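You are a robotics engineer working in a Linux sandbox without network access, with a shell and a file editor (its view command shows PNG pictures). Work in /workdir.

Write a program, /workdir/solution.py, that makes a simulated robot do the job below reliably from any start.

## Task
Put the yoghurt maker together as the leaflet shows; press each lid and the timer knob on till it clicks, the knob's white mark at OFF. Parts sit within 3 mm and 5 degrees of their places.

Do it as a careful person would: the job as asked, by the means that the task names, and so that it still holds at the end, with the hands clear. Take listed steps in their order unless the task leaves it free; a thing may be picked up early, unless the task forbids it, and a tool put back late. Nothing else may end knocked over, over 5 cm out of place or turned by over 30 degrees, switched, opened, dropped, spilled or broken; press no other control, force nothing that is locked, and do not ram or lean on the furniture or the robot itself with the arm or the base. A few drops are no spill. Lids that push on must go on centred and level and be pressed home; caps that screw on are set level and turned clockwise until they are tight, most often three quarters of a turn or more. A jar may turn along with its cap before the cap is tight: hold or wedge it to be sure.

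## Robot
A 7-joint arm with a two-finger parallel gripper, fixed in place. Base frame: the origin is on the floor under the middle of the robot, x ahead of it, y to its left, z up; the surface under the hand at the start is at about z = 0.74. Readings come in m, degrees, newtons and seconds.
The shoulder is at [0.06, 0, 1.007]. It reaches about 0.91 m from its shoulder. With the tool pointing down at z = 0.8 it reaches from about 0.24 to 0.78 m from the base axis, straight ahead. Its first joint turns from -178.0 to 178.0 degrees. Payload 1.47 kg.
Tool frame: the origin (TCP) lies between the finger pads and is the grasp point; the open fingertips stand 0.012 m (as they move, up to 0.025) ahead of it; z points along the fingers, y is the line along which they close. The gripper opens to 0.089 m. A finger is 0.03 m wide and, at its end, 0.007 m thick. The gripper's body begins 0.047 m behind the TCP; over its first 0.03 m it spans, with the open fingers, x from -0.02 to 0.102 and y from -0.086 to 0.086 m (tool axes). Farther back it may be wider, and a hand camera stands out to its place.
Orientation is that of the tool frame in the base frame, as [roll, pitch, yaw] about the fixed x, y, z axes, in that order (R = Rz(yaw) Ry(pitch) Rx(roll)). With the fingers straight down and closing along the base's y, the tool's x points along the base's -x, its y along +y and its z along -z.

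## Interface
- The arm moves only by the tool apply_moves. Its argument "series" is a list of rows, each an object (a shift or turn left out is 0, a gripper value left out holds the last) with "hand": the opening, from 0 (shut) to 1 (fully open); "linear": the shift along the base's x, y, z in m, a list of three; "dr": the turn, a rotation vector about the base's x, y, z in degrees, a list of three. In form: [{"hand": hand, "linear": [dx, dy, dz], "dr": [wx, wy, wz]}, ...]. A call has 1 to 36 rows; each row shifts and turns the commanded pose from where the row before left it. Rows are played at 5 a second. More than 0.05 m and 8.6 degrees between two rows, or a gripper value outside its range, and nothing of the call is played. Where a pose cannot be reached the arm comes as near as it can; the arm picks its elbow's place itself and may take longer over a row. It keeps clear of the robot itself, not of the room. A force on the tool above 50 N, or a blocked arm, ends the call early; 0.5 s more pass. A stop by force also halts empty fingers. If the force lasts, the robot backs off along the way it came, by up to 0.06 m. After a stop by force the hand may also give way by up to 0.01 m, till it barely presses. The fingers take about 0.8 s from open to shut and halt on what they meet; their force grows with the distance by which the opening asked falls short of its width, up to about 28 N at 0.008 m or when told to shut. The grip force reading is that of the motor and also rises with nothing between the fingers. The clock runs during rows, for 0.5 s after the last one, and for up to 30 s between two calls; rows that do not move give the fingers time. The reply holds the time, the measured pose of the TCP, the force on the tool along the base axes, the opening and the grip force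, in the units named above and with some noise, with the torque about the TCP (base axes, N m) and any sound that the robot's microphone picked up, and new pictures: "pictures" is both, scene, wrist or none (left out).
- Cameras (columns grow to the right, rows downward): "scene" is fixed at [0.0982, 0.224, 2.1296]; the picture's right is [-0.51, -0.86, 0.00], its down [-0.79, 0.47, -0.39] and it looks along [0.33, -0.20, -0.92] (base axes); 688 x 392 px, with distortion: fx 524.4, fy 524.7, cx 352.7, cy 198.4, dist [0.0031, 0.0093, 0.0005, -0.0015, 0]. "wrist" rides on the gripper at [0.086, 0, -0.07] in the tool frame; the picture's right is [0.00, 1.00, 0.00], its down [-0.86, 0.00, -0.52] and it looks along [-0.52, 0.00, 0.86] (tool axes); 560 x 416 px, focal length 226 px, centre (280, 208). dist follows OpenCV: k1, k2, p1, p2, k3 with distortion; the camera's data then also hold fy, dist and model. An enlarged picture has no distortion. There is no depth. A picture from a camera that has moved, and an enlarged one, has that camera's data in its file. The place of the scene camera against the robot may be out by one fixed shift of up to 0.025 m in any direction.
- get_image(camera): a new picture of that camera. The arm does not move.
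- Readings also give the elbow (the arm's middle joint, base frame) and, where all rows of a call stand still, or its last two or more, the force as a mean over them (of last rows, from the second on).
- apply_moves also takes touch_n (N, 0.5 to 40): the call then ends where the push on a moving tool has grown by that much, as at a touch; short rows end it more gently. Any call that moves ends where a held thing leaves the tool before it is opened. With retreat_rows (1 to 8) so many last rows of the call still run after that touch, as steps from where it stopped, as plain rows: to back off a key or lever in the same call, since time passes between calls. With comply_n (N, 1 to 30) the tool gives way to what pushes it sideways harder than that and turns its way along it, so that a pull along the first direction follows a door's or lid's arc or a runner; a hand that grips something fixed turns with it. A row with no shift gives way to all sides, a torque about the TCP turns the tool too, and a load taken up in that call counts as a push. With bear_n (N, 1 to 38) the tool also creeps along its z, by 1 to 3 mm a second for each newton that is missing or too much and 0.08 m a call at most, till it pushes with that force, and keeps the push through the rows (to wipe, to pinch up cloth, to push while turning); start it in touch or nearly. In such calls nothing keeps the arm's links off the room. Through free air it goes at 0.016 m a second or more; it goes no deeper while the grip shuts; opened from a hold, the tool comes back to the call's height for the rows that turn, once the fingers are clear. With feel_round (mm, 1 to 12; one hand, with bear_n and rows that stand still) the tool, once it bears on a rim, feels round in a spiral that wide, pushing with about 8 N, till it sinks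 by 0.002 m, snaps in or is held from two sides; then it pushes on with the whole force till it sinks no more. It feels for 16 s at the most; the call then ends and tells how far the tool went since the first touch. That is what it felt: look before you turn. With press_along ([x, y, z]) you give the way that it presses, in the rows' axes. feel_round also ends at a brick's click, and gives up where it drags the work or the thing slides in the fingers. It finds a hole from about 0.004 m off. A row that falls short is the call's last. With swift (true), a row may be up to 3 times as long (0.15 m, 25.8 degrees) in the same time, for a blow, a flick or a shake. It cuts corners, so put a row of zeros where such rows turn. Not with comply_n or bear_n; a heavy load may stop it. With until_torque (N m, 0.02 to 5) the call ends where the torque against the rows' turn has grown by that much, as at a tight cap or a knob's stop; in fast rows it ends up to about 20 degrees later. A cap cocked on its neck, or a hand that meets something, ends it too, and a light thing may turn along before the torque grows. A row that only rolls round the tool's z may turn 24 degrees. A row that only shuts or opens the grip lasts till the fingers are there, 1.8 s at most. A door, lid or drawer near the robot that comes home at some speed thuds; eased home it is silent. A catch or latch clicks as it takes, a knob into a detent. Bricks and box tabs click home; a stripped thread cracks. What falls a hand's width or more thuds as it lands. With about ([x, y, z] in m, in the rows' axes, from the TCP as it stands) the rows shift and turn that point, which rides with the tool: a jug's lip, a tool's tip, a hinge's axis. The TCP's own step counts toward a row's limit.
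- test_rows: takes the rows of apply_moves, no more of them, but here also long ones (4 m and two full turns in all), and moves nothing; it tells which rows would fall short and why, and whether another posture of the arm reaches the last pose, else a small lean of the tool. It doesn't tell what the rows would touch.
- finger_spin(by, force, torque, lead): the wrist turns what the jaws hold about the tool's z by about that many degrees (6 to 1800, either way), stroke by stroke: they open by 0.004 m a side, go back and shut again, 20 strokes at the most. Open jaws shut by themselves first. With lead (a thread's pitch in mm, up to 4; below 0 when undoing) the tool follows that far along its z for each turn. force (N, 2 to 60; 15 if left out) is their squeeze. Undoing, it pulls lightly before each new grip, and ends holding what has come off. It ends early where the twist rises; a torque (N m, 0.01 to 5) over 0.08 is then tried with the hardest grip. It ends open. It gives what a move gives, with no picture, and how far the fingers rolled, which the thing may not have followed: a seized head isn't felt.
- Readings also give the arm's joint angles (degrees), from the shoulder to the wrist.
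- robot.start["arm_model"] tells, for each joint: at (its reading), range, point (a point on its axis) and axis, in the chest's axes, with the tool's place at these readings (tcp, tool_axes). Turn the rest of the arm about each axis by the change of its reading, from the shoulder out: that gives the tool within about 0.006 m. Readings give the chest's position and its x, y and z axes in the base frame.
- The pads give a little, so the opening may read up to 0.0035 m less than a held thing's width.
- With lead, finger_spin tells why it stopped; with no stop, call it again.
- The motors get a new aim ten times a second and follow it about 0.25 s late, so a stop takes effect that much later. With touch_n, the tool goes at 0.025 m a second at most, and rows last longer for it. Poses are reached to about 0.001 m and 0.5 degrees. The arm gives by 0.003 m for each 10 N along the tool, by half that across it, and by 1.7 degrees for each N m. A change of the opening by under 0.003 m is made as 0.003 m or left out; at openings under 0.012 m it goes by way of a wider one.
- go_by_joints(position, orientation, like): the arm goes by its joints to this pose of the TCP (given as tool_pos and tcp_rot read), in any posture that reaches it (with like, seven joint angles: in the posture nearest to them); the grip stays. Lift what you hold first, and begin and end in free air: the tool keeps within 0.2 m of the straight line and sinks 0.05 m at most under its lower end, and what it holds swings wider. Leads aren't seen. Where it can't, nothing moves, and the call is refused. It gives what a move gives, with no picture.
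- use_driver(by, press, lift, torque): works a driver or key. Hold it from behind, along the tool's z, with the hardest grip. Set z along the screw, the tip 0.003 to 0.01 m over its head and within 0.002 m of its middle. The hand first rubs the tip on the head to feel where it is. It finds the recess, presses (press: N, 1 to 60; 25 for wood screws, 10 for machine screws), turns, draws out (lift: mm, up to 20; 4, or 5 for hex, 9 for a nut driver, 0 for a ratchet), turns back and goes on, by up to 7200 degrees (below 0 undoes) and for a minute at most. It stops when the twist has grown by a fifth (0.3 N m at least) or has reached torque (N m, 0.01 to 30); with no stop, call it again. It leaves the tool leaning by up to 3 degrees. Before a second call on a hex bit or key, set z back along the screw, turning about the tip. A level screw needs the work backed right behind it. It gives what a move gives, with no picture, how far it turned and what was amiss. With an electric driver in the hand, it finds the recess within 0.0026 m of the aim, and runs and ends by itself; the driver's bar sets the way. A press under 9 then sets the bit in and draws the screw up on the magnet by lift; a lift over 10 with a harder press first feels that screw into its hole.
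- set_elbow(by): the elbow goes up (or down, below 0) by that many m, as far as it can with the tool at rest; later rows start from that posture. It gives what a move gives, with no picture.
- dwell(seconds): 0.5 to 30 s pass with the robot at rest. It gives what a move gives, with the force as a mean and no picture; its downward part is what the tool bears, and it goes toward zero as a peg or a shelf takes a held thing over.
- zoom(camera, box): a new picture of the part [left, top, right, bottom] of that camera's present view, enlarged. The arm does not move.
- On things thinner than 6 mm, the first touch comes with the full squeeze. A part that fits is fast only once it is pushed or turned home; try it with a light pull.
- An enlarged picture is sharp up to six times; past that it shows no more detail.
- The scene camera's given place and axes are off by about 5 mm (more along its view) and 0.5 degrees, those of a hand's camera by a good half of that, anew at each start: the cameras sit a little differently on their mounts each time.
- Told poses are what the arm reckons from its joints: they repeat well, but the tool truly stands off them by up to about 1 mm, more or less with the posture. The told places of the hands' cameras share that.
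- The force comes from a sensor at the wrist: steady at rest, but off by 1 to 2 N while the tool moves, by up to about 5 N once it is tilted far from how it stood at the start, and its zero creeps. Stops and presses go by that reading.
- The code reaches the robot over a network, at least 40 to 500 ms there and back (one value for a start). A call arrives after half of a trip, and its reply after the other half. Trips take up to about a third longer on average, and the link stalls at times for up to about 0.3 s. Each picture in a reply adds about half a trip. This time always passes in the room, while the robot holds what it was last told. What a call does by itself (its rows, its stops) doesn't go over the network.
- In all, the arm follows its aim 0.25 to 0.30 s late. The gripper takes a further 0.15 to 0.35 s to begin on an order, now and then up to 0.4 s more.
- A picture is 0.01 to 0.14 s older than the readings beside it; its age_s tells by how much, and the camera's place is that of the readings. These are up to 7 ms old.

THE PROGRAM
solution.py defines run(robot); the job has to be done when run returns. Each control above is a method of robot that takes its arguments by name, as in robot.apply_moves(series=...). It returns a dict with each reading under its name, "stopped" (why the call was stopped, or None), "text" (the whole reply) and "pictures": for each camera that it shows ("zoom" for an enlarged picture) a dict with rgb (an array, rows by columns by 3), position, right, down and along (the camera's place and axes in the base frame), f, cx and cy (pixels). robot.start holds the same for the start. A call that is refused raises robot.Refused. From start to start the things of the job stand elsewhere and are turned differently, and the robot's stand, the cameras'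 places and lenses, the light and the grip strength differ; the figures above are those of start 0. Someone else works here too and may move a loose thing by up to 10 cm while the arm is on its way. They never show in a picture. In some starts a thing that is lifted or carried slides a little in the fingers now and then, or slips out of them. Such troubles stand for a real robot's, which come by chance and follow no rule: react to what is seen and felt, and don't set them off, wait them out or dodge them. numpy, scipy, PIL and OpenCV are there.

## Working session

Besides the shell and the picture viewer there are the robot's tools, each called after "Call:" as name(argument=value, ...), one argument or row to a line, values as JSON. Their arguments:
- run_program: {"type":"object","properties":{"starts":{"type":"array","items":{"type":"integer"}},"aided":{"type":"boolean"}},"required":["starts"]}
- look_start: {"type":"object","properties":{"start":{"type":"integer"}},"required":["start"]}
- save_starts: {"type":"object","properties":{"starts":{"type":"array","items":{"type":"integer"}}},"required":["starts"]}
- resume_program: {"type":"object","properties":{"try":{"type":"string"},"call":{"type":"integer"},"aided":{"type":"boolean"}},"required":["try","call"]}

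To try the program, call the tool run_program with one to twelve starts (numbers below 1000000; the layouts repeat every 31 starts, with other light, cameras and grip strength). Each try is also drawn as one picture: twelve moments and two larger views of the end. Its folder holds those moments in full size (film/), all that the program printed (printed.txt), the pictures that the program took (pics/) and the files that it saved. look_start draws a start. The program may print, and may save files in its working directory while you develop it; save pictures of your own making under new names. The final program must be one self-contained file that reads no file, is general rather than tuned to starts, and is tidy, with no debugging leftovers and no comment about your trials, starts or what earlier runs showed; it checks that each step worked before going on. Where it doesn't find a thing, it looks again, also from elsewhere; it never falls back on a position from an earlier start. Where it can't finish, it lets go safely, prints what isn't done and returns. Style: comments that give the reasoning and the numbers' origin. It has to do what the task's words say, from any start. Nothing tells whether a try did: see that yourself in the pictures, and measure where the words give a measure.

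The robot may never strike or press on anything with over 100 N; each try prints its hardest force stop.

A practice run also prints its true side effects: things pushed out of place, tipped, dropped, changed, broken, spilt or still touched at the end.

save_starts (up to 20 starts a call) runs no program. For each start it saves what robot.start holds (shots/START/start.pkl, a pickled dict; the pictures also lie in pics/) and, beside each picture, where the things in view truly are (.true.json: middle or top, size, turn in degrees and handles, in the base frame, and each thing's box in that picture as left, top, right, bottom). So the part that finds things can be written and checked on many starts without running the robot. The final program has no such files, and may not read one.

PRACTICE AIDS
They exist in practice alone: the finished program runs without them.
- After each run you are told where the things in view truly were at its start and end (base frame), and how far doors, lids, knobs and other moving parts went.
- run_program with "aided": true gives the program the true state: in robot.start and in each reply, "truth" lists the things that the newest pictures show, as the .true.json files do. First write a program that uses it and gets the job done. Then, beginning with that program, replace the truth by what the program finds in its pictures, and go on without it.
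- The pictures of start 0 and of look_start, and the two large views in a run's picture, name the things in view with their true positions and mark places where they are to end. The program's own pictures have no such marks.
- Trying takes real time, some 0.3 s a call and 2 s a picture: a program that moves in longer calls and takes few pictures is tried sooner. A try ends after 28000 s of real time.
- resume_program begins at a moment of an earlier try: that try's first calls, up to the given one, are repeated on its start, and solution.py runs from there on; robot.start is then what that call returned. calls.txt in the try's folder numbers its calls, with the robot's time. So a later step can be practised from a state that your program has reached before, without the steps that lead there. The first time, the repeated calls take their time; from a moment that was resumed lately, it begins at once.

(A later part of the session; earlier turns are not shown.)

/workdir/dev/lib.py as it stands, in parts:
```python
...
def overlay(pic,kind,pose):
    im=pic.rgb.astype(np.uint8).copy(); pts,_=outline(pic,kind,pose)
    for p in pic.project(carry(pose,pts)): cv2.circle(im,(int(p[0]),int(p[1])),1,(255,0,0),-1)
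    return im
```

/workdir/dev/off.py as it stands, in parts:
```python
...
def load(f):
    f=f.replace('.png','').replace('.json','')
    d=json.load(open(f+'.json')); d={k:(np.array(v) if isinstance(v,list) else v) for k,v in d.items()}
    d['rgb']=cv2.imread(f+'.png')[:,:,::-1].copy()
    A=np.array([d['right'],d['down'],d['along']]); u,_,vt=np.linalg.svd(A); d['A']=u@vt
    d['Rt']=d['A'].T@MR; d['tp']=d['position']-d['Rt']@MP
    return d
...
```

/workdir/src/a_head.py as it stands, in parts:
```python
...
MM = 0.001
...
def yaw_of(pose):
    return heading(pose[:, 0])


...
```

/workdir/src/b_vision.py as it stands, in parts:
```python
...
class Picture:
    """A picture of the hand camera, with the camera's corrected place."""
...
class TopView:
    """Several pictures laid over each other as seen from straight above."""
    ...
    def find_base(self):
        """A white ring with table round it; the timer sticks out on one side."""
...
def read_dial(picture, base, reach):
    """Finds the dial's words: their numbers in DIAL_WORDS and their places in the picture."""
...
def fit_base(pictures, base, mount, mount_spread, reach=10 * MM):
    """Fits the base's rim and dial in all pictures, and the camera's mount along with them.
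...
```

```bash
cd /workdir && cat src/b_vision.py
```

```text
# ------------------------------------------------------------------ pictures

class Picture:
    """A picture of the hand camera, with the camera's corrected place."""

    def __init__(self, data, mount, gap, table_colour=None):
        self.rgb = data["rgb"].astype(np.float32)
        self.size = np.array(self.rgb.shape[1::-1])
        self.focal, self.centre = data["f"], np.array([data["cx"], data["cy"]])
        told = Rotation.from_matrix([data["right"], data["down"], data["along"]]).as_matrix()
        axes = told.T @ CAMERA_AXES
        self.tool = make_pose(data["position"] - axes @ CAMERA_PLACE, axes)
        self.gap = gap
        self.remount(mount)

        # Ratios of colours don't change with shade, and against the blue table
        # they don't change with the colour cast either. White lies at warm
        # +0.145 and tint 0, the glass at tint +0.02 to +0.07, the green parts at
        # tint +0.6, the lids at warm +0.8.
        self.smooth = cv2.GaussianBlur(self.rgb, (0, 0), 1.0)
        red, green, blue = np.moveaxis(np.log(self.smooth + 4), -1, 0)
        colour = np.stack([(red - blue) / 2, green - (red + blue) / 2])
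        self.light = (red + green + blue) / 3
        self.table_colour = self._table_colour(colour) if table_colour is None else table_colour
        self.warm, self.tint = colour - self.table_colour[:, None, None]

    def _table_colour(self, colour):
        """The table is the bluest thing that fills much of a wide view."""
        lit = colour[:, self.light > np.median(self.light) - 0.5]
        return np.median(lit[:, lit[0] < np.percentile(lit[0], 10) + 0.05], axis=1)

    def remount(self, mount):
        """`mount`: the camera's shift and turn off its nominal place (tool axes)."""
        self.eye = carry(self.tool, CAMERA_PLACE + mount[:3])
        self.axes = CAMERA_AXES @ (self.tool[:3, :3] @ turn(mount[3:])).T

    def project(self, points):
        seen = (points - self.eye) @ self.axes.T
        return self.centre + self.focal * seen[..., :2] / np.maximum(seen[..., 2:], 1e-3)

    def pixel_size(self, point):
        return (point - self.eye) @ self.axes[2] / self.focal

    def sample(self, image, pixels, outside=0.0):
        at = (pixels - 0.5).astype(np.float32)      # pixel centres lie at +0.5
        flat = at.reshape(len(at), -1, 2)
        values = cv2.remap(image.astype(np.float32), flat[..., 0], flat[..., 1],
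                           cv2.INTER_LINEAR, borderValue=outside)
        return values.reshape(at.shape[:-1])

    @cached_property
    def clear(self):
        """Where the view is not blocked by the hand itself."""
        mask = np.ones(self.rgb.shape[:2], np.uint8)
        for box in finger_boxes(self.gap):
            corners = self.project(carry(self.tool, box_points(box, 1.0)))
            cv2.fillConvexPoly(mask, cv2.convexHull(np.int32(corners.clip(-1e4, 1e4))), 0)
        # The camera's own bracket cuts the view off from 35 degrees below its axis on.
        mask[max(0, int(self.centre[1] + 0.7 * self.focal)):] = 0
        mask[:2], mask[-2:], mask[:, :2], mask[:, -2:] = 0, 0, 0, 0
        return mask

    @cached_property
    def masks(self):
        """Which pixels have the colour of the table and of each part."""
        plain = np.abs(self.tint) < 0.12
        blue = plain & (self.warm < 0.08) & (self.clear > 0)
        light = self.light - np.median(self.light[blue] if blue.any() else self.light)
        dark = light < -0.7
        green = (self.tint > 0.3) & (self.warm < 0.4)
        return {"table": blue & ~dark,
                "white": plain & (self.warm > 0.09) & (light > -0.5),
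                "rack": green, "dome": green,
                "lid": (self.warm > 0.45) & (self.tint > 0.15),
                "knob": plain & dark & (self.warm > 0.07),
                "jar": np.where(plain & ~dark, self.tint / 0.04, 0).clip(-1, 1)}

    def contrast(self, name):
        """An image that is higher on this part than beside it.

        It is linear in the pixel values where it can be, so that an edge lies
        halfway down the step, and scaled so that a plain edge is a step of 1.
        """
        red, green, blue = np.moveaxis(self.smooth, -1, 0)
        if name == "jar":
            return self.tint / 0.02
        if name == "lid":
            return ((red + green) / 2 - blue) / 40
        if name == "knob":
            return -(red + green + blue) / 100
        if name == "base":
            return (red - blue * np.exp(2 * self.table_colour[0])) / 20
        return (green - (red + blue) / 2) / 20


# ------------------------------------------------------------------ finding parts

CELL = 3 * MM
GRID = np.stack(np.meshgrid(np.arange(0.15, 1.05, CELL), np.arange(-0.8, 0.8, CELL),
                            indexing="ij"), -1)     # all that the arm can reach


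class TopView:
    """Several pictures laid over each other as seen from straight above."""

    def __init__(self, pictures, table):
        self.pictures, self.table = pictures, table

    def layer(self, name, height):
        """A colour's share of each cell at that height, and where any picture sees."""
        points = np.dstack([GRID, np.full(GRID.shape[:2], self.table + height)])
        total, seen = np.zeros((2,) + GRID.shape[:2], np.float32)
        for picture in self.pictures:
            pixels = picture.project(points)
            # Steep views smear tall things least, so they count most.
            rays = points - picture.eye
            weight = (rays[..., 2] ** 2 / (rays ** 2).sum(-1)) ** 3
            weight *= picture.sample(cv2.erode(picture.clear, np.ones((15, 15))), pixels)
            total += weight * picture.sample(picture.masks[name], pixels)
            seen += weight
        return total / np.maximum(seen, 1e-6), (seen > 1e-3).astype(np.float32)

    @staticmethod
    def mean(layer, inner, outer):
        """A layer's mean over a ring round each cell; 0 where under half is seen."""
        reach = int(outer / CELL) + 1
        distance = np.hypot(*np.mgrid[-reach:reach + 1, -reach:reach + 1]) * CELL
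        ring = ((distance >= inner) & (distance <= outer)).astype(np.float32)
        total, seen = (cv2.filter2D(image, -1, ring / ring.sum(), borderType=cv2.BORDER_CONSTANT)
                       for image in layer)
        return np.where(seen > 0.5, total / np.maximum(seen, 0.5), 0)

    def peaks(self, score, least, spacing, count):
        places = []
        score = cv2.GaussianBlur(score.astype(np.float32), (0, 0), 1.0)
        while len(places) < count and score.max() > least:
            near = np.linalg.norm(GRID - GRID.reshape(-1, 2)[score.argmax()], axis=-1) < spacing
            top = near & (score > 0.9 * score.max())
            places.append(np.append(GRID[top].mean(0), self.table))
            score[near] = 0
        return places

    def find_base(self):
        """A white ring with table round it; the timer sticks out on one side."""
        white = self.layer("white", RIM_EDGE)
        table = self.layer("table", RIM_EDGE)
        score = (self.mean(white, 0.095, 0.108) * self.mean(table, 0.114, 0.13)
                 * (1 - self.mean(table, 0, 0.095)))
        for place in self.peaks(score, 0.3, 0.2, 1):
            white, table = self.layer("white", DIAL_HEIGHT), self.layer("table", DIAL_HEIGHT)
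            # Only the timer has table on both its sides; the leaflet is wider.
            pod, free = self.mean(white, 0, 0.026), self.mean(table, 0, 0.012)
            yaws = np.arange(0.0, 360, 1)
            probes = np.array([[0.138, 0, 0], [0.145, 0.052, 0], [0.145, -0.052, 0]])
            cells = np.stack([carry(upright(place, yaw), probes)[:, :2] for yaw in yaws])
            cells = ((cells - GRID[0, 0]) / CELL).T
            fit = [ndimage.map_coordinates(image, cells[:, k], order=1)
                   for k, image in enumerate((pod, free, free))]
            fit = fit[0] * (fit[1] + fit[2])
            if fit.max() > 0.5:
                return upright(place, heading(circle(360)[fit > 0.9 * fit.max()].sum(0)))
        return None

    def find(self, kind, base):
        """Rough poses of the parts of one kind that are loose on the table.

        Each is a patch of its colour and size. Table must show round it, which
        rules out the leaflet's drawings and whatever lies on other tables.
        """
        # (height of the patch, its radius, the ring of table round it), in mm
        height, radius, inner, outer = np.array(
            {"rack": (21, 95, 103, 120), "jar": (35, 24, 42, 56), "lid": (12, 27, 36, 48),
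             "dome": (88, 14, 28, 50), "knob": (12, 12, 22, 36)}[kind.name]) * MM
        own = self.layer(kind.name, height)
        score = self.mean(own, 0, radius) - self.mean(own, inner, outer).clip(0)
        score *= self.mean(self.layer("table", height), inner, outer) > 0.5
        score *= np.linalg.norm(GRID - base[:2, 3], axis=-1) > RIM_RADIUS + radius / 2
        places = self.peaks(score, 0.3, 1.7 * radius, kind.count)
        return [upright(p, self._rack_yaw(own[0], p) if kind is RACK else 0) for p in places]

    @staticmethod
    def _rack_yaw(green, place):
        """The holes are the five dips in the green along their circle."""
        cells = (place[:2] + HOLE_CIRCLE * circle(120)[:, :2] - GRID[0, 0]) / CELL
        wave = np.fft.fft(-ndimage.map_coordinates(green, cells.T, order=1))[JARS]
        return -np.degrees(np.angle(wave)) / JARS

    def find_leaflet(self, base):
        """The two ends of the leaflet's foot: the long straight edge of white near the base."""
        white, _ = self.layer("white", 0.0)
        local = carry(np.linalg.inv(base), np.dstack([GRID, GRID[..., 0]]))
        distance = np.linalg.norm(local[..., :2], axis=-1)
        behind = (white > 0.5) & (distance > 0.14) & (distance < 0.32) & (local[..., 0] < 0)
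        labels, count = ndimage.label(ndimage.binary_opening(
            ndimage.binary_closing(behind, iterations=2), iterations=2))
        if not count:
            return None
        points = GRID[labels == 1 + np.bincount(labels[labels > 0] - 1).argmax()]
        hull = cv2.approxPolyDP(cv2.convexHull(np.float32(points)), 0.01, True)[:, 0]
        edges = [np.array(e) for e in zip(hull, np.roll(hull, 1, 0)) if np.linalg.norm(e[0] - e[1]) > 0.15]
        return min(edges, key=lambda e: np.linalg.norm(e.mean(0) - base[:2, 3]), default=None)


# ------------------------------------------------------------------ fitting outlines

def silhouette(picture, pose, profile, count=160):
    """Points (in the part's frame) along a round body's outline, and its normals in the picture."""
    points = np.concatenate([circle(96) * r + UP * z for r, z in profile]) * MM
    pixels = picture.project(carry(pose, points))
    hull = cv2.convexHull(np.float32(pixels), returnPoints=False).ravel()
    points, pixels = points[np.append(hull, hull[0])], pixels[np.append(hull, hull[0])]
    sides = np.diff(pixels, axis=0)
    lengths = np.linalg.norm(sides, axis=1)
    marks = np.append(0, np.cumsum(lengths))
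    along = (np.arange(count) + 0.5) * marks[-1] / count
    side = np.searchsorted(marks, along) - 1
    share = ((along - marks[side]) / lengths[side])[:, None]
    normals = sides[side][:, ::-1] * [1, -1] / lengths[side, None]
    normals *= np.sign(((pixels[side] - pixels.mean(0)) * normals).sum(1))[:, None]
    return points[side] * (1 - share) + points[side + 1] * share, normals


def brink(picture, pose, middle, radius, count):
    """The stretch of a circular edge whose wall is hidden, so that the top ends sharply.

    A negative radius stands for a hole.
    """
    outward = circle(count)
    points = middle + radius * outward
    world = carry(pose, points)
    pixels = picture.project(world)
    along = picture.project(carry(pose, points + np.cross(UP, outward) * 1e-4)) - pixels
    normals = along[:, ::-1] * [1, -1] / np.linalg.norm(along, axis=1, keepdims=True)
    ahead = picture.project(carry(pose, points + outward * 1e-4)) - pixels
    normals *= np.sign((ahead * normals).sum(1))[:, None]
    hidden = ((picture.eye - world) * (outward @ pose[:3, :3].T)).sum(1) < 0
    return points[hidden], normals[hidden]


def hole_middles(rack):
    return carry(rack, HOLE_CIRCLE * circle(JARS))


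def outline(picture, kind, pose):
    """The edges of a part (None: the base) that this picture can show."""
    if kind is None:
        pieces = [brink(picture, pose, UP * RIM_EDGE, RIM_RADIUS, 160)]
    elif kind is RACK:
        pieces = [brink(picture, pose, UP * RACK_TOP, RACK_RADIUS, 120)]
        pieces += [brink(picture, pose, middle + UP * RACK_TOP, -HOLE_RADIUS, 48)
                   for middle in hole_middles(np.eye(4))]
    else:
        pieces = [silhouette(picture, pose, kind.outline)]
    points, normals = (np.concatenate(column) for column in zip(*pieces))
    pixels = picture.project(carry(pose, points))
    free = np.ones(len(points), bool)
    for step in (-4, 4):
        free &= picture.sample(picture.clear, pixels + step * normals) > 0.99
    return points[free], normals[free]


def drop_across(picture, image, pixels, normals):
    """How far the image falls over 3 px outward."""
    return (picture.sample(image, pixels - 1.5 * normals, np.nan)
            - picture.sample(image, pixels + 1.5 * normals, np.nan))


def best_shift(picture, image, pixels, normals, reach):
    """The shift of a whole outline that lays most of it on edges, faint or strong."""
    best = np.zeros(2)
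    for span in (reach, reach / 8):
        steps = np.linspace(-span, span, 25)
        shifts = best + np.stack(np.meshgrid(steps, steps), -1).reshape(-1, 2)
        blurred = cv2.GaussianBlur(image, (0, 0), max(0.5, span / 16))
        drop = drop_across(picture, blurred, pixels + shifts[:, None], normals * max(1, span / 16))
        best = shifts[np.tanh(2 * np.nan_to_num(drop)).sum(1).argmax()]
    return best


def trace(picture, image, pixels, normals, span):
    """The steepest fall along each normal: where it is, and whether it is a real edge."""
    steps = np.arange(-span, span + 0.25, 0.5)
    across = normals[:, None]
    drop = np.nan_to_num(drop_across(picture, image, pixels[:, None] + across * steps[:, None], across))
    drop = ndimage.gaussian_filter1d(drop, 1.0, axis=1, mode="nearest")
    peak, rows = drop.argmax(1), np.arange(len(drop))
    inner = peak.clip(1, len(steps) - 2)
    before, top, after = (drop[rows, inner + k] for k in (-1, 0, 1))
    nudge = ((after - before) / (2 * (2 * top - before - after) + 1e-9)).clip(-1, 1)
    return pixels + normals * (steps[inner] + 0.5 * nudge)[:, None], (top > 0.25) & (peak == inner)


def fit_outline(picture, kind, guess, spread, axes=None, reach=8 * MM):
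    """Moves a part's model onto its edges in the picture.

    `spread`: how far it may shift (m) along, and turn about, each of `axes`.
    Returns the pose and the share of the outline that lies on an edge.
    """
    axes = np.eye(3) if axes is None else axes
    image = picture.contrast(kind.name if kind else "base")
    pivot = carry(guess, UP * (kind.tips if kind else 0))

    def moved(x):
        swing = turn(axes @ x[3:])
        return make_pose(pivot + axes @ x[:3] + swing @ (guess[:3, 3] - pivot),
                         swing @ guess[:3, :3])

    pose, support = guess, 0.0
    for stage, span in enumerate((5, 4, 2.5, 2.5)):
        points, normals = outline(picture, kind, pose)
        if len(points) < 20:
            return guess, 0.0
        pixels = picture.project(carry(pose, points))
        if stage == 0:
            pixels += best_shift(picture, image, pixels, normals, reach / picture.pixel_size(pivot))
        edge, real = trace(picture, image, pixels, normals, span)

        def misses(x):
            return ((picture.project(carry(moved(x), points)) - edge) * normals).sum(1)[real]

        x = least_squares(misses, np.zeros(6), np.maximum(spread, 1e-6), 1.5 if stage == 0 else 0.8, 8)
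        pose, support = moved(x), np.sum(np.abs(misses(x)) < 1.5) / len(points)
    return pose, support


def read_dial(picture, base, reach):
    """Finds the dial's words: their numbers in DIAL_WORDS and their places in the picture."""
    step = 0.2 * MM
    line = np.arange(-0.04 - reach, 0.04 + reach, step)
    x, y = np.meshgrid(SPINDLE[0] + line, line, indexing="ij")
    pixels = picture.project(carry(base, np.dstack([x, y, np.full_like(x, DIAL_HEIGHT)])))
    grey = picture.sample(picture.rgb[..., 1], pixels)
    clear = picture.sample(picture.clear, pixels)
    # Ink is what is darker than its surroundings and under 3 mm thick.
    paper = cv2.morphologyEx(cv2.GaussianBlur(grey, (0, 0), 1), cv2.MORPH_CLOSE, np.ones((15, 15)))
    ink = (1 - grey / np.maximum(paper, 1) - 0.1).clip(0) * clear

    def window(word, margin):
        return (np.abs(x - word[0]) < word[2] + margin) & (np.abs(y - word[1]) < word[3] + margin)

    pattern = sum(2.0 * window(word, 0) - window(word, 2 * MM) for word in DIAL_WORDS)
    border = int(reach / step)
    match = cv2.matchTemplate(np.float32(ink), np.float32(pattern[border:-border, border:-border]), cv2.TM_CCORR)
    offset = (np.array(np.unravel_index(match.argmax(), match.shape)) - border) * step
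    numbers, places = [], []
    for number, word in enumerate(DIAL_WORDS):
        word = word + np.append(offset, [0, 0])
        for _ in range(3):
            inside = window(word, 1.2 * MM)
            weight = ink * inside + 1e-9
            word[:2] = np.average(x, weights=weight), np.average(y, weights=weight)
        # A word counts if it is wholly in view, with bare white dial round it.
        frame = window(word, 2 * MM) & ~inside
        if (inside.any() and clear[inside].min() > 0.99 and ink[inside].mean() > 0.025
                and ink[frame].mean() < 0.15 * ink[inside].mean()
                and np.abs(word[:2] - DIAL_WORDS[number, :2] - offset).max() < 2 * MM):
            numbers.append(number)
            places.append(picture.project(carry(base, [word[0], word[1], DIAL_HEIGHT])))
    return numbers, np.reshape(places, (-1, 2))


def fit_base(pictures, base, mount, mount_spread, reach=10 * MM):
    """Fits the base's rim and dial in all pictures, and the camera's mount along with them.

    Returns the base's pose, the mount, the share of the rim on edges and the
    number of words that agree.
    """
    start = np.concatenate([base[:3, 3], [yaw_of(base)], mount])
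    spread = np.concatenate([[0.01, 0.01, 0.005, 3], np.maximum(mount_spread, 1e-7)])
    words = np.column_stack([DIAL_WORDS[:, :2], np.full(len(DIAL_WORDS), DIAL_HEIGHT)])
    x = start
    for stage, span in enumerate((6, 4, 2.5)):
        base, seen, total = upright(x[:3], x[3]), [], 0
        for picture in pictures:
            picture.remount(x[4:])
            image = picture.contrast("base")
            points, normals = outline(picture, None, base)
            pixels, real = picture.project(carry(base, points)), np.zeros(len(points), bool)
            if len(points) >= 20:
                if stage == 0:
                    pixels += best_shift(picture, image, pixels, normals,
                                         reach / picture.pixel_size(base[:3, 3]))
                pixels, real = trace(picture, image, pixels, normals, span)
            total += len(points)
            numbers, places = read_dial(picture, base, reach if stage < 2 else 3 * MM)
            seen.append((picture, points[real], normals[real], pixels[real], words[numbers], places))

        def misses(x):
            pose, rim, dial = upright(x[:3], x[3]), [], []
            for picture, points, normals, edge, inked, places in seen:
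                picture.remount(x[4:])
                rim.append(((picture.project(carry(pose, points)) - edge) * normals).sum(1))
                dial.append(picture.project(carry(pose, inked)) - places)
            return np.concatenate(rim), np.concatenate(dial)

        def residuals(x):
            rim, dial = misses(x)       # a word is as telling as five edge points
            return np.concatenate([rim] + [dial.ravel()] * 5)

        x = least_squares(residuals, start, spread, (3, 1.5, 0.8)[stage], 8)
    rim, dial = misses(x)
    return (upright(x[:3], x[3]), x[4:], np.sum(np.abs(rim) < 1.5) / max(total, 1),
            int(np.sum(np.linalg.norm(dial, axis=1) < 2.5)))


def read_mark(picture, knob):
    """The knob's pose, turned so that its x axis runs out along the white mark."""
    line = np.arange(-15, 15, 0.1) * MM
    x, y = np.meshgrid(line, line, indexing="ij")
    pixels = picture.project(carry(knob, np.dstack([x, y, np.full_like(x, 19 * MM)])))
    grey = picture.sample(picture.smooth.min(-1), pixels)
    top = (np.hypot(x, y) < 11.5 * MM) & (picture.sample(picture.clear, pixels) > 0.99)
    if not top.any() or grey[top].max() < 1.8 * np.median(grey[top]):
        return None
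    labels, _ = ndimage.label(top & (grey > (grey[top].max() + np.median(grey[top])) / 2))
    mark = labels == labels[top][grey[top].argmax()]
    points = np.stack([x[mark], y[mark]], 1)
    _, sizes, directions = np.linalg.svd(points - points.mean(0), full_matrices=False)
    if len(points) < 500 or sizes[0] < 2 * sizes[1]:    # the mark is a bar, 2.4 x 11 mm
        return None
    direction = directions[0] * np.sign(directions[0] @ points.mean(0))
    return knob @ upright(np.zeros(3), heading(direction))
```

```bash
cd /workdir && cat src/c_arm.py src/d_job.py && cat dev/build.sh dev/debug.py dev/x_survey.py dev/lib.py
```

```text
# ------------------------------------------------------------------ the arm

MAX_TWIST = 160.0       # the last joint ends at 175 degrees


def twist_of(pose):
    """The hand's turn away from "camera outward", where the last joint reads 0."""
    return wrap(yaw_of(pose) - bearing(pose[:3, 3]))


class Arm:
    """The robot's controls, with absolute poses and the latest readings."""

    def __init__(self, robot):
        self.robot = robot
        self.opening = FULL_GAP
        self.clicks = 0
        self._note(robot.start)
        # The reach, from the arm's own model: the shoulder, the two links at
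        # full stretch, and the wrist's place behind and beside the TCP.
        model = robot.start["arm_model"]
        shoulder, elbow, wrist = np.array(model["point"])[[1, 3, 5]]
        self.shoulder = shoulder + robot.start["chest position"]
        self.stretch = np.linalg.norm(elbow - shoulder) + np.linalg.norm(wrist - elbow)
        lever = np.array(model["tool_axes"]) @ (np.array(model["tcp"]) - wrist)
        self.wrist_behind, self.wrist_beside = lever[2], np.hypot(lever[0], lever[1])

    def _note(self, reply):
        axes = Rotation.from_euler("xyz", reply["tcp_rot"], degrees=True).as_matrix()
        self.pose = make_pose(reply["tool_pos"], axes)
        self.gap = reply["finger_gap"]
        self.force = np.array(reply["wrist_force"])
        self.elbow = np.array(reply["elbow"])
        self.stopped = reply["stopped"]
        self.clicks += "click" in reply["text"].lower()

    def wrist(self, pose):
        behind = pose[:3, 3] - self.wrist_behind * pose[:3, 2]
        across = behind - self.shoulder
        across -= (across @ pose[:3, 2]) * pose[:3, 2]
        return behind - self.wrist_beside * across / np.linalg.norm(across)

    def spare_reach(self, pose):
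        """How far the arm is from its full stretch, where it stalls."""
        return self.stretch - np.linalg.norm(self.wrist(pose) - self.shoulder)

    def play(self, steps, **stops):
        """Plays (shift, turn) rows; tells whether they all ran."""
        rows = [{"hand": float(np.clip(self.opening / FULL_GAP, 0, 1)),
                 "linear": [float(v) for v in shift], "dr": [float(v) for v in swing]}
                for shift, swing in steps]
        for first in range(0, len(rows), 36):
            self._note(self.robot.apply_moves(series=rows[first:first + 36], **stops))
            if self.stopped:
                return False
        return True

    def rest(self, rows=2, **stops):
        return self.play([(np.zeros(3), np.zeros(3))] * rows, **stops)

    def grip(self, opening):
        self.opening = opening
        self.rest(1)

    def shift(self, shift, step=0.02, **stops):
        count = int(np.linalg.norm(shift) / step) + 1
        return self.play([(np.asarray(shift) / count, np.zeros(3))] * count, **stops)

    def go(self, goal, step=0.04):
        """A straight move; the hand turns the way round that its last joint allows."""
        start = self.pose
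        sweep = (bearing(goal[:3, 3]) + twist_of(goal)) - (bearing(start[:3, 3]) + twist_of(start))
        if abs(wrap(sweep)) < 15:
            sweep = wrap(sweep)
        way = goal[:3, 3] - start[:3, 3]
        tip_over = turn_between(turn(-UP * sweep) @ goal[:3, :3], start)
        count = int(max(np.linalg.norm(way) / step, np.hypot(sweep, np.linalg.norm(tip_over)) / 7)) + 1
        # Half steps at both ends ease what is carried into and out of the move.
        shares = np.array([0.5] + [1.0] * (count - 1) + [0.5]) / count if count > 1 else np.ones(1)
        axes = [turn(UP * sweep * s) @ turn(tip_over * s) for s in np.append(0, shares.cumsum())]
        ran = self.play([(way * s, turn_between(b, a)) for s, a, b in zip(shares, axes, axes[1:])])
        if not ran or np.linalg.norm(self.pose[:3, 3] - goal[:3, 3]) > 5 * MM:
            raise Trouble(f"a move ended early ({self.stopped or 'out of reach'})")

    def settle(self, goal):
        """Goes there and works off the millimetre that one move may leave."""
        self.go(goal, 0.02)
        for _ in range(2):
            if np.linalg.norm(self.pose[:3, 3] - goal[:3, 3]) < 0.4 * MM:
                break
            self.go(goal)

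    def rise(self, height, step=0.03):
        if self.pose[2, 3] < height - 2 * MM:
            self.shift(UP * (height - self.pose[2, 3]), step)

    def elbow_aside(self):
        """How far the elbow has drifted out of the arm's upright plane."""
        return abs(turn(-UP * bearing(self.pose[:3, 3]))[1] @ (self.elbow - self.shoulder))

    def unfold(self, goal):
        """Goes there by the joints, into the plain elbow-up posture."""
        angles = Rotation.from_matrix(goal[:3, :3]).as_euler("xyz", degrees=True)
        like = [bearing(goal[:3, 3]), 10, 0, 100, 0, 80, -twist_of(goal)]
        self._note(self.robot.go_by_joints(position=goal[:3, 3].tolist(), orientation=angles.tolist(),
                                           like=[float(v) for v in like]))

    def photo(self):
        reply = self.robot.get_image(camera="wrist")
        return reply["pictures"]["wrist"]

    def zoom(self, box):
        return self.robot.zoom(camera="wrist", box=[int(round(v)) for v in box])["pictures"]["zoom"]


# ------------------------------------------------------------------ the job

MOUNT_SPREAD = np.array([3 * MM] * 3 + [0.4] * 3)   # the task's figures for a hand camera
# Where the survey looks from: (x, y, height over the table, twist, tilt).
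SURVEYS = ([(0.47, -0.32, 0.38, 0, 22), (0.50, 0.0, 0.38, 0, 22), (0.47, 0.32, 0.38, 0, 22)],
           [(0.50, -0.42, 0.33, -70, 10), (0.40, -0.15, 0.36, 0, 12), (0.62, 0.0, 0.33, 0, 20),
            (0.40, 0.15, 0.36, 0, 12), (0.50, 0.42, 0.33, 70, 10)])


class Job:
    def __init__(self, robot):
        self.arm = Arm(robot)
        self.start_picture = robot.start["pictures"]["wrist"]
        self.mount = np.zeros(6)
        self.table = TABLE_GUESS
        self.table_colour = None
        self.base = None
        self.leaflet = None
        self.loose = {kind: [] for kind in KINDS}

    # -------------------------------------------------------------- looking

    def wide_view(self):
        return Picture(self.arm.photo(), self.mount, self.arm.gap, self.table_colour)

    def close_view(self, point, radius):
        """An enlarged picture round a point; the camera is sharp up to six times."""
        wide = self.start_picture
        size = np.array(wide["rgb"].shape[1::-1])
        seen = CAMERA_AXES @ (carry(np.linalg.inv(self.arm.pose), point) - CAMERA_PLACE - self.mount[:3])
        half = size / 2 * np.clip(wide["f"] * radius / seen[2] / (size[1] / 2), 1 / 6, 1)
        middle = np.clip([wide["cx"], wide["cy"]] + wide["f"] * seen[:2] / seen[2], half, size - half)
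        data = self.arm.zoom(np.concatenate([middle - half, middle + half]))
        return Picture(data, self.mount, self.arm.gap, self.table_colour)

    def viewpoint(self, point, distance, twist, tilt):
        """The tool's pose that has a point in the clear upper middle of the picture."""
        axes = hand_axes(bearing(point) + twist, tilt)
        ray = CAMERA_AXES[2] - 0.25 * CAMERA_AXES[1]
        return make_pose(point - axes @ (CAMERA_PLACE + ray * distance), axes)

    def survey_pictures(self, attempt):
        poses = [make_pose([x, y, self.table + height], hand_axes(bearing(np.array([x, y])) + twist, tilt))
                 for x, y, height, twist, tilt in SURVEYS[attempt % len(SURVEYS)]]
        if self.arm.pose[1, 3] > 0:
            poses.reverse()
        pictures = []
        for pose in poses:
            self.arm.go(pose)
            pictures.append(self.wide_view())
        return pictures

    def calibrate(self, pictures):
        """Finds the camera's mount, the base and the table's height in one fit.

        Turning the hand shows the mount's sideways error, tilting it the error
        along the fingers, and the survey's wide steps its roll.
        """
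        rim = carry(self.base, [0.025, 0, RIM_EDGE])
        for twist, tilt in ((125, -5), (55, 22), (-55, -5), (-125, 15)):
            self.arm.go(self.viewpoint(rim, 0.27, twist, tilt))
            pictures.append(self.close_view(rim, 0.15))
        base, mount, support, words = fit_base(pictures, self.base, self.mount, MOUNT_SPREAD)
        if support < 0.5 or words < 8:
            raise Trouble("the base's rim and dial did not fit their model")
        self.base, self.mount, self.table = base, mount, base[2, 3]
#!/bin/bash
cd /workdir; cat src/[a-e]_*.py > solution.py; for f in "$@"; do cat dev/$f.py >> solution.py; done; python3 -m py_compile solution.py; date

# ---- dev only
import pickle as _pk, time as _tm
np.set_printoptions(precision=2,suppress=True,linewidth=200)
_NAME={'rack':'rack','jar':'jar','lid':'lid','cover':'dome','knob':'knob','base':'base','leaflet':'leaflet'}
class Rec:
    def __init__(s,r):
        s.r=r; s.start=r.start; s.Refused=r.Refused; s.n=0; s.truth=r.start.get('truth'); s.f=open('rec.pkl','wb'); s.log=open('log.txt','w'); s._save('start',{},r.start)
    def _save(s,name,k,rep):
        rep=dict(rep)
        if rep.get('pictures'): rep['pictures']={c:dict(p,rgb=cv2.imencode('.png',p['rgb'])[1]) for c,p in rep['pictures'].items()}
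        _pk.dump((name,k,rep),s.f); s.f.flush()
    def __getattr__(s,name):
        f=getattr(s.r,name)
        def g(**k):
            s.n+=1; rep=f(**k); s._save(name,k,rep)
            if rep.get('truth'): s.truth=rep['truth']
            a={x:y for x,y in k.items() if x!='series'}
            if 'series' in k: a['n']=len(k['series']); a['d']=np.round(np.sum([r.get('linear',[0,0,0]) for r in k['series']],0)*1000,1).tolist(); a['h']=round(k['series'][-1].get('hand',-1)*88.8,1)
            extra=[l for l in rep['text'].split('\n') if not l.startswith(('t:','tool_pos','tcp_rot','wrist_force','moment','finger_gap','grip_force','joint','elbow','chest','truth'))]
            if name in('zoom','get_image'): s.log.write(f'{s.n} {name}\n')
            else: s.log.write(f"{s.n} {name[:5]} {a} t={rep.get('t')} p={rep.get('tool_pos')} F={rep.get('wrist_force')} gap={rep.get('finger_gap')} q={np.round(rep.get('joint angles',[0])).astype(int).tolist()} {' / '.join(extra)[:300]}\n")
            s.log.flush(); return rep
        return g
def run(robot):
    robot=Rec(robot); j=Job(robot); a=j.arm
    a.rise(1.08); a.unfold(make_pose([0.48,0,1.12],hand_axes(0)))
    pics=j.survey_pictures(0); j.table_colour=np.median([p.table_colour for p in pics],0); print([p.table_colour*100 for p in pics])
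    j.base=TopView(pics,j.table).find_base(); print(j.base[:3,3]*1000,yaw_of(j.base))
    j.calibrate(pics); print(j.base[:3,3]*1000,yaw_of(j.base),j.mount[:3]*1000,j.mount[3:])
import json,glob,pickle,time,sys
for f in ('a_head','b_vision'): exec(compile(open(f'/workdir/src/{f}.py').read(),f,'exec'))
np.set_printoptions(precision=2,suppress=True,linewidth=200)
def raw(f):
    f=f.replace('.png','').replace('.json','')
    d=json.load(open(f+'.json')); d={k:(np.array(v) if isinstance(v,list) else v) for k,v in d.items()}
    d['rgb']=cv2.imread(f+'.png')[:,:,::-1].copy(); return d
NAME={'rack':'rack','jar':'jar','lid':'lid','cover':'dome','knob':'knob','base':'base','leaflet':'leaflet'}
def truth(T):
    out={}
    for t in T:
        n=NAME.get(t['name'].split()[-1]); c=np.array(t['centre'],float); c[2]=t['foot_top_z'][0]
        if n=='base': a=np.radians(t['yaw']-90); c[:2]-=0.0272*np.array([np.cos(a),np.sin(a)])
        out.setdefault(n,[]).append(upright(c,t['yaw']-90))
    return out
def overlay(pic,kind,pose):
    im=pic.rgb.astype(np.uint8).copy(); pts,_=outline(pic,kind,pose)
    for p in pic.project(carry(pose,pts)): cv2.circle(im,(int(p[0]),int(p[1])),1,(255,0,0),-1)
    return im
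```

```bash
cd /workdir && ls runs/005_start1 runs/005_start1/pics && cat runs/005_start1/printed.txt runs/005_start1/log.txt && cat dev/t_find.py && cat dev/mont.py
```

```text
runs/005_start1:
calls.txt
film
film.png
log.txt
pics
printed.txt
rec.pkl
solution.py

runs/005_start1/pics:
000_scene.json
000_scene.png
000_wrist.json
000_wrist.png
004_wrist.json
004_wrist.png
006_wrist.json
006_wrist.png
009_wrist.json
009_wrist.png
012_zoom.json
012_zoom.png
014_zoom.json
014_zoom.png
017_zoom.json
017_zoom.png
019_zoom.json
019_zoom.png
[array([-14.24,  -0.84], dtype=float32), array([-14.32,  -0.93], dtype=float32), array([-14.55,  -0.99], dtype=float32)]
[655.5 -53.  740. ] -166.0
Traceback (most recent call last):
  File "solution.py", line 838, in run
    j.calibrate(pics); print(j.base[:3,3]*1000,yaw_of(j.base),j.mount[:3]*1000,j.mount[3:])
    ~~~~~~~~~~~^^^^^^
  File "solution.py", line 807, in calibrate
    raise Trouble("the base's rim and dial did not fit their model")
<run_path>.Trouble: the base's rim and dial did not fit their model
1 go_by {'position': [0.48, 0.0, 1.12], 'orientation': [180.0, 0.0, 0.0], 'like': [0.0, 10.0, 0.0, 100.0, 0.0, 80.0, -0.0]} t=3.6 p=[0.4803, 0.0004, 1.1194] F=[0.1, 0.1, -0.1] gap=0.0888 q=[0, -10, 0, 103, 0, 88, 0] 
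2 apply {'n': 9, 'd': [-10.3, 319.6, 0.6], 'h': 88.8} t=6.4 p=[0.4689, 0.3205, 1.1208] F=[0.1, -0.2, -0.2] gap=0.0888 q=[18, -10, 19, 109, 4, 58, -3] 
3 get_image
4 apply {'n': 10, 'd': [31.1, -320.5, -0.8], 'h': 88.8} t=9.9 p=[0.501, -0.0011, 1.1196] F=[-0.4, 0.0, -0.2] gap=0.0888 q=[0, -24, 0, 123, 0, 59, 0] 
5 get_image
6 apply {'n': 10, 'd': [-31.0, -318.9, 0.4], 'h': 88.8} t=13.5 p=[0.4706, -0.3189, 1.12] F=[0.4, 0.1, 0.2] gap=0.0888 q=[-17, -10, -19, 109, -4, 58, 3] 
7 get_image
8 apply {'n': 24, 'd': [154.5, 270.8, -119.2], 'h': 88.8} t=20.1 p=[0.6247, -0.0474, 1.0005] F=[0.1, 0.0, -0.1] gap=0.0888 q=[0, 16, -3, 92, -3, 70, -121] 
9 zoom
10 apply {'n': 12, 'd': [-44.4, -70.5, -15.4], 'h': 88.8} t=23.8 p=[0.5807, -0.1183, 0.9844] F=[-0.2, 0.0, -0.1] gap=0.0888 q=[-10, 6, -11, 111, 26, 58, -82] 
11 zoom
12 apply {'n': 18, 'd': [56.6, 48.3, 16.4], 'h': 88.8} t=28.8 p=[0.6364, -0.0701, 1.0017] F=[-0.2, 0.3, -0.3] gap=0.0888 q=[2, 25, -14, 79, 10, 81, 48] 
13 zoom
14 apply {'n': 12, 'd': [31.0, 52.8, -8.5], 'h': 88.8} t=32.6 p=[0.6676, -0.0178, 0.9926] F=[0.1, -0.2, -0.1] gap=0.0888 q=[16, 41, -25, 56, 4, 94, 126] 
15 zoom
exec(open('dev/lib.py').read())
for s in range(16):
    d=pickle.load(open(f'shots/{s}/start.pkl','rb')); T=truth(json.load(open(f'shots/{s}/pics/000_wrist.true.json'))['things'])
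    t0=time.time(); p=Picture(d['pictures']['wrist'],np.zeros(6),0.0888); tv=TopView([p],0.74); b=tv.find_base()
    out=f'{s} base '+('none' if b is None else f"{apart(b,T['base'][0])*1000:.0f} {wrap(yaw_of(b)-yaw_of(T['base'][0])):.1f}")
    b=T['base'][0] if 'base' in T else upright([0.63,0,0.74])
    for k in KINDS:
        f=tv.find(k,b); tt=T.get(k.name,[])
        out+=f' | {k.name} {len(f)}/{len(tt)} '+' '.join(f'{min([apart(a,c) for c in tt]+[9])*1000:.0f}' for a in f)
        if k is RACK and f and tt: out+=f' yaw {wrap(yaw_of(f[0])-yaw_of(tt[0]),72):.1f}'
    l=tv.find_leaflet(b)
    print(out,None if l is None else l.ravel(),f'{time.time()-t0:.1f}s')
import sys,cv2,numpy as np
# usage: mont.py out cols scale files...   (prefix r: rotates by 180)
out=sys.argv[1]; cols=int(sys.argv[2]); sc=float(sys.argv[3]); ims=[]
for f in sys.argv[4:]:
    rot=f.startswith('r:'); f=f[2:] if rot else f
    im=cv2.imread(f)
    if rot: im=im[::-1,::-1].copy()
    im=cv2.resize(im,None,fx=sc,fy=sc,interpolation=cv2.INTER_AREA if sc<1 else cv2.INTER_CUBIC)
    cv2.putText(im,f.split('/')[-1],(3,12),0,0.4,(0,0,255),1); ims.append(im)
h=max(i.shape[0] for i in ims); w=max(i.shape[1] for i in ims)
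rows=(len(ims)+cols-1)//cols; M=np.zeros((rows*h,cols*w,3),np.uint8)
for k,i in enumerate(ims): M[k//cols*h:k//cols*h+i.shape[0],k%cols*w:k%cols*w+i.shape[1]]=i
cv2.imwrite(out,M)
```

```bash
cd /workdir && python3 - <<'E'
import pickle
f=open('runs/005_start1/rec.pkl','rb')
n,k,r=pickle.load(f)
print(r.keys())
for t in r['truth']: print(t)
E
```

```text
dict_keys(['stopped', 'text', 't', 'tool_pos', 'tcp_rot', 'wrist_force', 'moment', 'finger_gap', 'grip_force', 'joint angles', 'elbow', 'chest position', 'chest axes', 'truth', 'pictures', 'arm_model'])
{'name': 'yoghurt maker base', 'centre': [0.632, -0.058, 0.773], 'size': [0.219, 0.277, 0.066], 'yaw': -77.0, 'tilt': 0, 'foot_top_z': [0.74, 0.806]}
{'name': 'green jar rack', 'centre': [0.804, -0.412, 0.78], 'size': [0.194, 0.194, 0.08], 'yaw': 161.0, 'tilt': 0, 'foot_top_z': [0.74, 0.82]}
{'name': 'glass yoghurt jar', 'centre': [0.409, -0.022, 0.775], 'size': [0.054, 0.054, 0.07], 'yaw': 104.0, 'tilt': 0, 'foot_top_z': [0.74, 0.81]}
{'name': 'glass yoghurt jar', 'centre': [0.572, -0.275, 0.775], 'size': [0.054, 0.054, 0.07], 'yaw': -84.0, 'tilt': 0, 'foot_top_z': [0.74, 0.81]}
{'name': 'glass yoghurt jar', 'centre': [0.366, -0.405, 0.775], 'size': [0.054, 0.054, 0.07], 'yaw': -51.0, 'tilt': 0, 'foot_top_z': [0.74, 0.81]}
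{'name': 'glass yoghurt jar', 'centre': [0.536, -0.521, 0.775], 'size': [0.054, 0.054, 0.07], 'yaw': -107.0, 'tilt': 0, 'foot_top_z': [0.74, 0.81]}
{'name': 'glass yoghurt jar', 'centre': [0.463, -0.3, 0.775], 'size': [0.054, 0.054, 0.07], 'yaw': -175.0, 'tilt': 0, 'foot_top_z': [0.74, 0.81]}
{'name': 'clear dome cover', 'centre': [0.635, 0.224, 0.789], 'size': [0.207, 0.207, 0.098], 'yaw': -92.0, 'tilt': 0, 'foot_top_z': [0.74, 0.838]}
{'name': 'yellow jar lid', 'centre': [0.381, 0.07, 0.747], 'size': [0.059, 0.059, 0.014], 'yaw': 174.0, 'tilt': 0, 'foot_top_z': [0.74, 0.754]}
{'name': 'yellow jar lid', 'centre': [0.4, 0.179, 0.747], 'size': [0.059, 0.059, 0.014], 'yaw': 81.0, 'tilt': 0, 'foot_top_z': [0.74, 0.754]}
{'name': 'yellow jar lid', 'centre': [0.409, 0.32, 0.747], 'size': [0.059, 0.059, 0.014], 'yaw': -96.0, 'tilt': 0, 'foot_top_z': [0.74, 0.754]}
{'name': 'yellow jar lid', 'centre': [0.581, 0.386, 0.747], 'size': [0.059, 0.059, 0.014], 'yaw': 176.0, 'tilt': 0, 'foot_top_z': [0.74, 0.754]}
{'name': 'yellow jar lid', 'centre': [0.693, 0.383, 0.747], 'size': [0.059, 0.059, 0.014], 'yaw': -97.0, 'tilt': 0, 'foot_top_z': [0.74, 0.754]}
{'name': 'black timer knob', 'centre': [0.426, -0.156, 0.749], 'size': [0.029, 0.028, 0.019], 'yaw': 167.0, 'tilt': 0, 'foot_top_z': [0.74, 0.759]}
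```

```bash
cd /workdir && cat > dev/t_cal.py <<'E'
exec(open('dev/lib.py').read())
MS=np.array([3*MM]*3+[0.4]*3)
def load(run):
    f=open(run+'/rec.pkl','rb'); out=[]
    while True:
        try: n,k,r=pickle.load(f)
        except EOFError: return out
        for p in (r.get('pictures') or {}).values(): p['rgb']=cv2.imdecode(p['rgb'],-1)
        out.append((n,k,r))
if __name__=='__main__':
  for s in sys.argv[1:]:
    R=load(f'runs/005_start{s}')
    wide=[Picture(r['pictures']['wrist'],np.zeros(6),0.0888) for n,k,r in R if n=='get_image']
    tc=np.median([p.table_colour for p in wide],0)
    zo=[Picture(r['pictures']['zoom'],np.zeros(6),0.0888,tc) for n,k,r in R if n=='zoom']
    b=TopView(wide,0.74).find_base()
    t0=time.time(); base,m,sup,w=fit_base(wide+zo,b,np.zeros(6),MS)
    print(s,base[:3,3]*1000,yaw_of(base),m[:3]*1000,m[3:],sup,w,time.time()-t0)
    print([read_dial(p,base,3*MM)[0] for p in wide+zo])
    cv2.imwrite('v/a.png',np.vstack([np.hstack([overlay(p,None,base) for p in zo[i:i+2]]) for i in (0,2)])[:,:,::-1])
E
python3 dev/t_cal.py 0 2 4 1
```

```text
0 [629.54  19.76 739.55] 179.8987536042317 [-0.86 -0.23 -4.12] [0.08 0.33 0.16] 0.9699248120300752 15 0.9006352424621582
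[[], [], [], [0, 1, 2, 3, 4, 5], [0, 2, 3], [2, 3], [0, 1, 2, 3]]
2 [628.01  28.79 739.75] 177.87844224026188 [-0.33  2.09  2.13] [ 0.19  0.24 -0.11] 0.9741379310344828 20 0.8236839771270752
[[], [2, 3], [], [0, 1, 2, 3, 4, 5], [0, 1, 2, 3, 4], [0, 1, 2, 3], [0, 1, 2, 3]]
4 [629.9   69.34 740.63] 179.90219466522626 [ 1.75  1.29 -2.75] [0.1  0.34 0.17] 0.9707158351409978 17 0.7976284027099609
[[], [], [], [0, 1, 2, 3, 4, 5], [0, 2, 3, 4], [0, 2, 3], [0, 1, 2, 3, 4]]
1 [656.77 -51.76 739.51] -167.2554610861869 [-2.23  1.09 -1.91] [ 0.27  0.31 -0.01] 0.9569429494079655 3 0.9088618755340576
[[], [], [], [2], [], [], [2, 3]]
```

View /workdir/v/a.png

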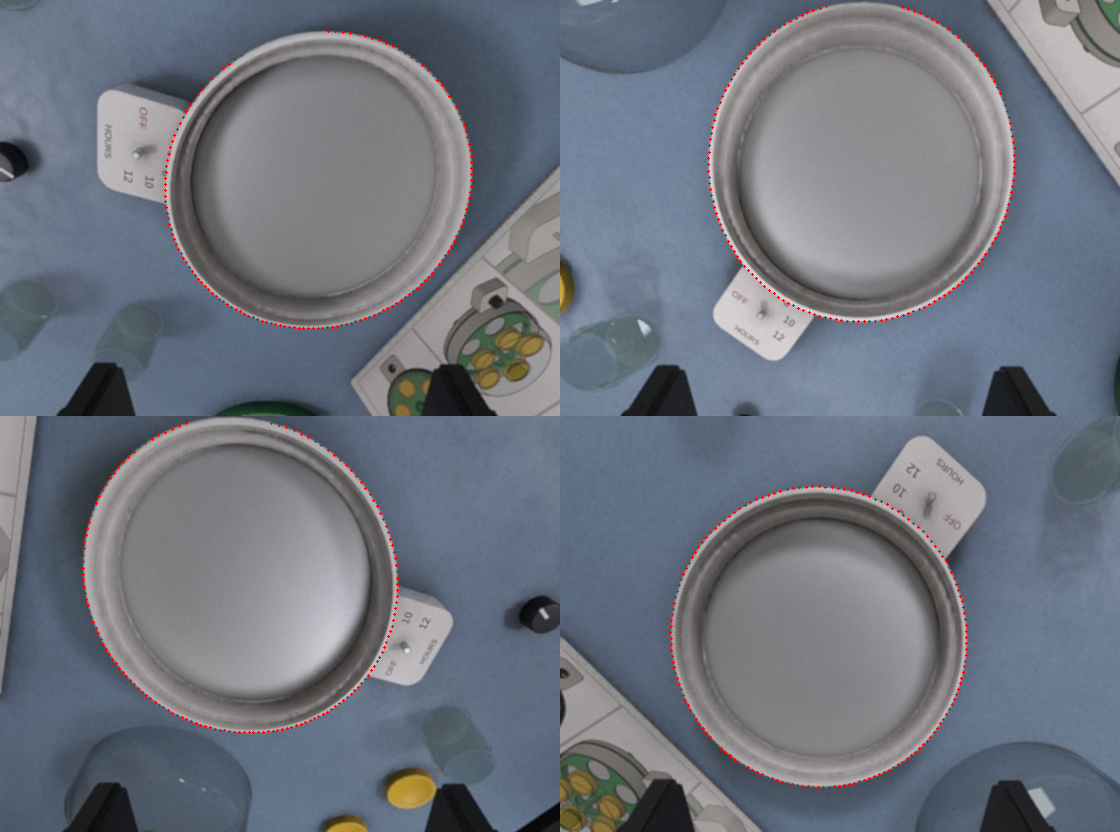

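```bash
cd /workdir && sed -i 's|ink = (1 - grey / np.maximum(paper, 1) - 0.1).clip(0) \* clear|ink = (1 - grey / np.maximum(paper, 1) - 0.05).clip(0) * clear|; s|ink\[inside\].mean() > 0.025|ink[inside].mean() > 0.015|' src/b_vision.py && python3 dev/t_cal.py 0 2 4 1 5 6 8 9 11 13 14 15
```

```text
0 [629.53  19.76 739.58] 179.89792452225842 [-0.83 -0.22 -4.13] [0.08 0.32 0.16] 0.9688506981740065 18 1.0485992431640625
[[], [], [], [0, 1, 2, 3, 4, 5], [0, 2, 3, 4], [0, 1, 2, 3], [0, 1, 2, 3, 4]]
2 [628.01  28.79 739.75] 177.8956924109401 [-0.3   2.08  2.14] [ 0.19  0.23 -0.11] 0.9741379310344828 24 1.0086877346038818
[[], [0, 1, 2, 3, 4, 5], [], [0, 1, 2, 3, 4, 5], [0, 1, 2, 3, 4], [0, 1, 2, 3], [0, 1, 2, 3, 4]]
4 [629.9   69.34 740.66] 179.90370782235658 [ 1.72  1.31 -2.78] [0.1  0.34 0.17] 0.9707158351409978 18 1.0829508304595947
[[], [], [], [0, 1, 2, 3, 4, 5], [0, 1, 2, 3, 4], [0, 1, 2, 3], [0, 1, 2, 3, 4]]
1 [656.78 -51.76 739.57] -167.35035976530972 [-2.27  1.09 -1.99] [ 0.27  0.31 -0.01] 0.9547900968783638 13 1.0209283828735352
[[], [], [], [0, 2, 3, 4], [0, 2, 3], [2, 3], [0, 1, 2, 3]]
5 [630.12  18.98 739.84] 179.78231112206592 [0.28 0.61 0.08] [-0.05  0.19 -0.22] 0.948220064724919 19 1.074704885482788
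[[], [], [], [0, 1, 2, 3, 4, 5], [0, 1, 2, 3, 4], [0, 1, 2, 3], [0, 1, 2, 3]]
6 [626.13  32.6  740.5 ] -179.1544648681557 [0.07 0.98 0.8 ] [0.3  0.44 0.1 ] 0.9472551130247578 18 0.9882619380950928
[[], [], [], [0, 1, 2, 3, 4, 5], [0, 2, 3, 4], [0, 1, 2, 3], [0, 1, 2, 3, 4]]
8 [629.35 -80.87 740.56] 179.89220065838654 [-3.06  0.69 -2.03] [0.04 0.03 0.21] 0.9639344262295082 23 1.0646662712097168
[[], [0, 2, 3, 4, 5], [], [0, 1, 2, 3, 4, 5], [0, 1, 2, 3, 4], [0, 1, 2, 3], [0, 1, 2, 3]]
9 [682.88  28.9  740.65] -177.25681738084813 [-1.42 -1.34  1.76] [ 0.18  0.14 -0.19] 0.9665178571428571 29 1.0480766296386719
[[4, 5], [0, 1, 2, 3, 4, 5], [4, 5], [0, 1, 2, 3, 4, 5], [0, 1, 2, 3, 4], [0, 1, 2, 3], [0, 1, 2, 3]]
11 [629.4   19.65 740.63] 179.95349377867493 [-1.14  1.49 -3.54] [ 0.26  0.5  -0.22] 0.9721627408993576 21 1.0452582836151123
[[], [2, 3], [], [0, 1, 2, 3, 4, 5], [0, 1, 2, 3, 4], [0, 1, 2, 3], [0, 1, 2, 3, 4]]
13 [698.66 -41.32 740.2 ] 179.3888417256072 [ 0.54  1.27 -4.59] [ 0.    0.2  -0.23] 0.9758897818599311 22 1.0144991874694824
[[], [2], [2], [0, 1, 2, 3, 4, 5], [0, 1, 2, 3, 4], [0, 1, 2, 3], [0, 1, 2, 3, 4]]
14 [669.31  22.71 740.18] -179.53823896925965 [ 1.52 -0.86 -1.26] [-0.16  0.1  -0.23] 0.9815016322089227 21 1.0561137199401855
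[[], [4, 5], [], [0, 1, 2, 3, 4, 5], [0, 1, 2, 3, 4], [0, 1, 2, 3], [0, 1, 2, 3]]
15 [629.73 119.47 740.13] 179.947228227206 [ 2.31 -0.25 -5.6 ] [ 0.09  0.21 -0.01] 0.9716981132075472 27 1.0785996913909912
[[4], [0, 1, 2, 3, 4], [1, 5], [0, 1, 2, 3, 4, 5], [0, 1, 2, 3, 4], [0, 1, 2, 3], [0, 1, 2, 3]]
```

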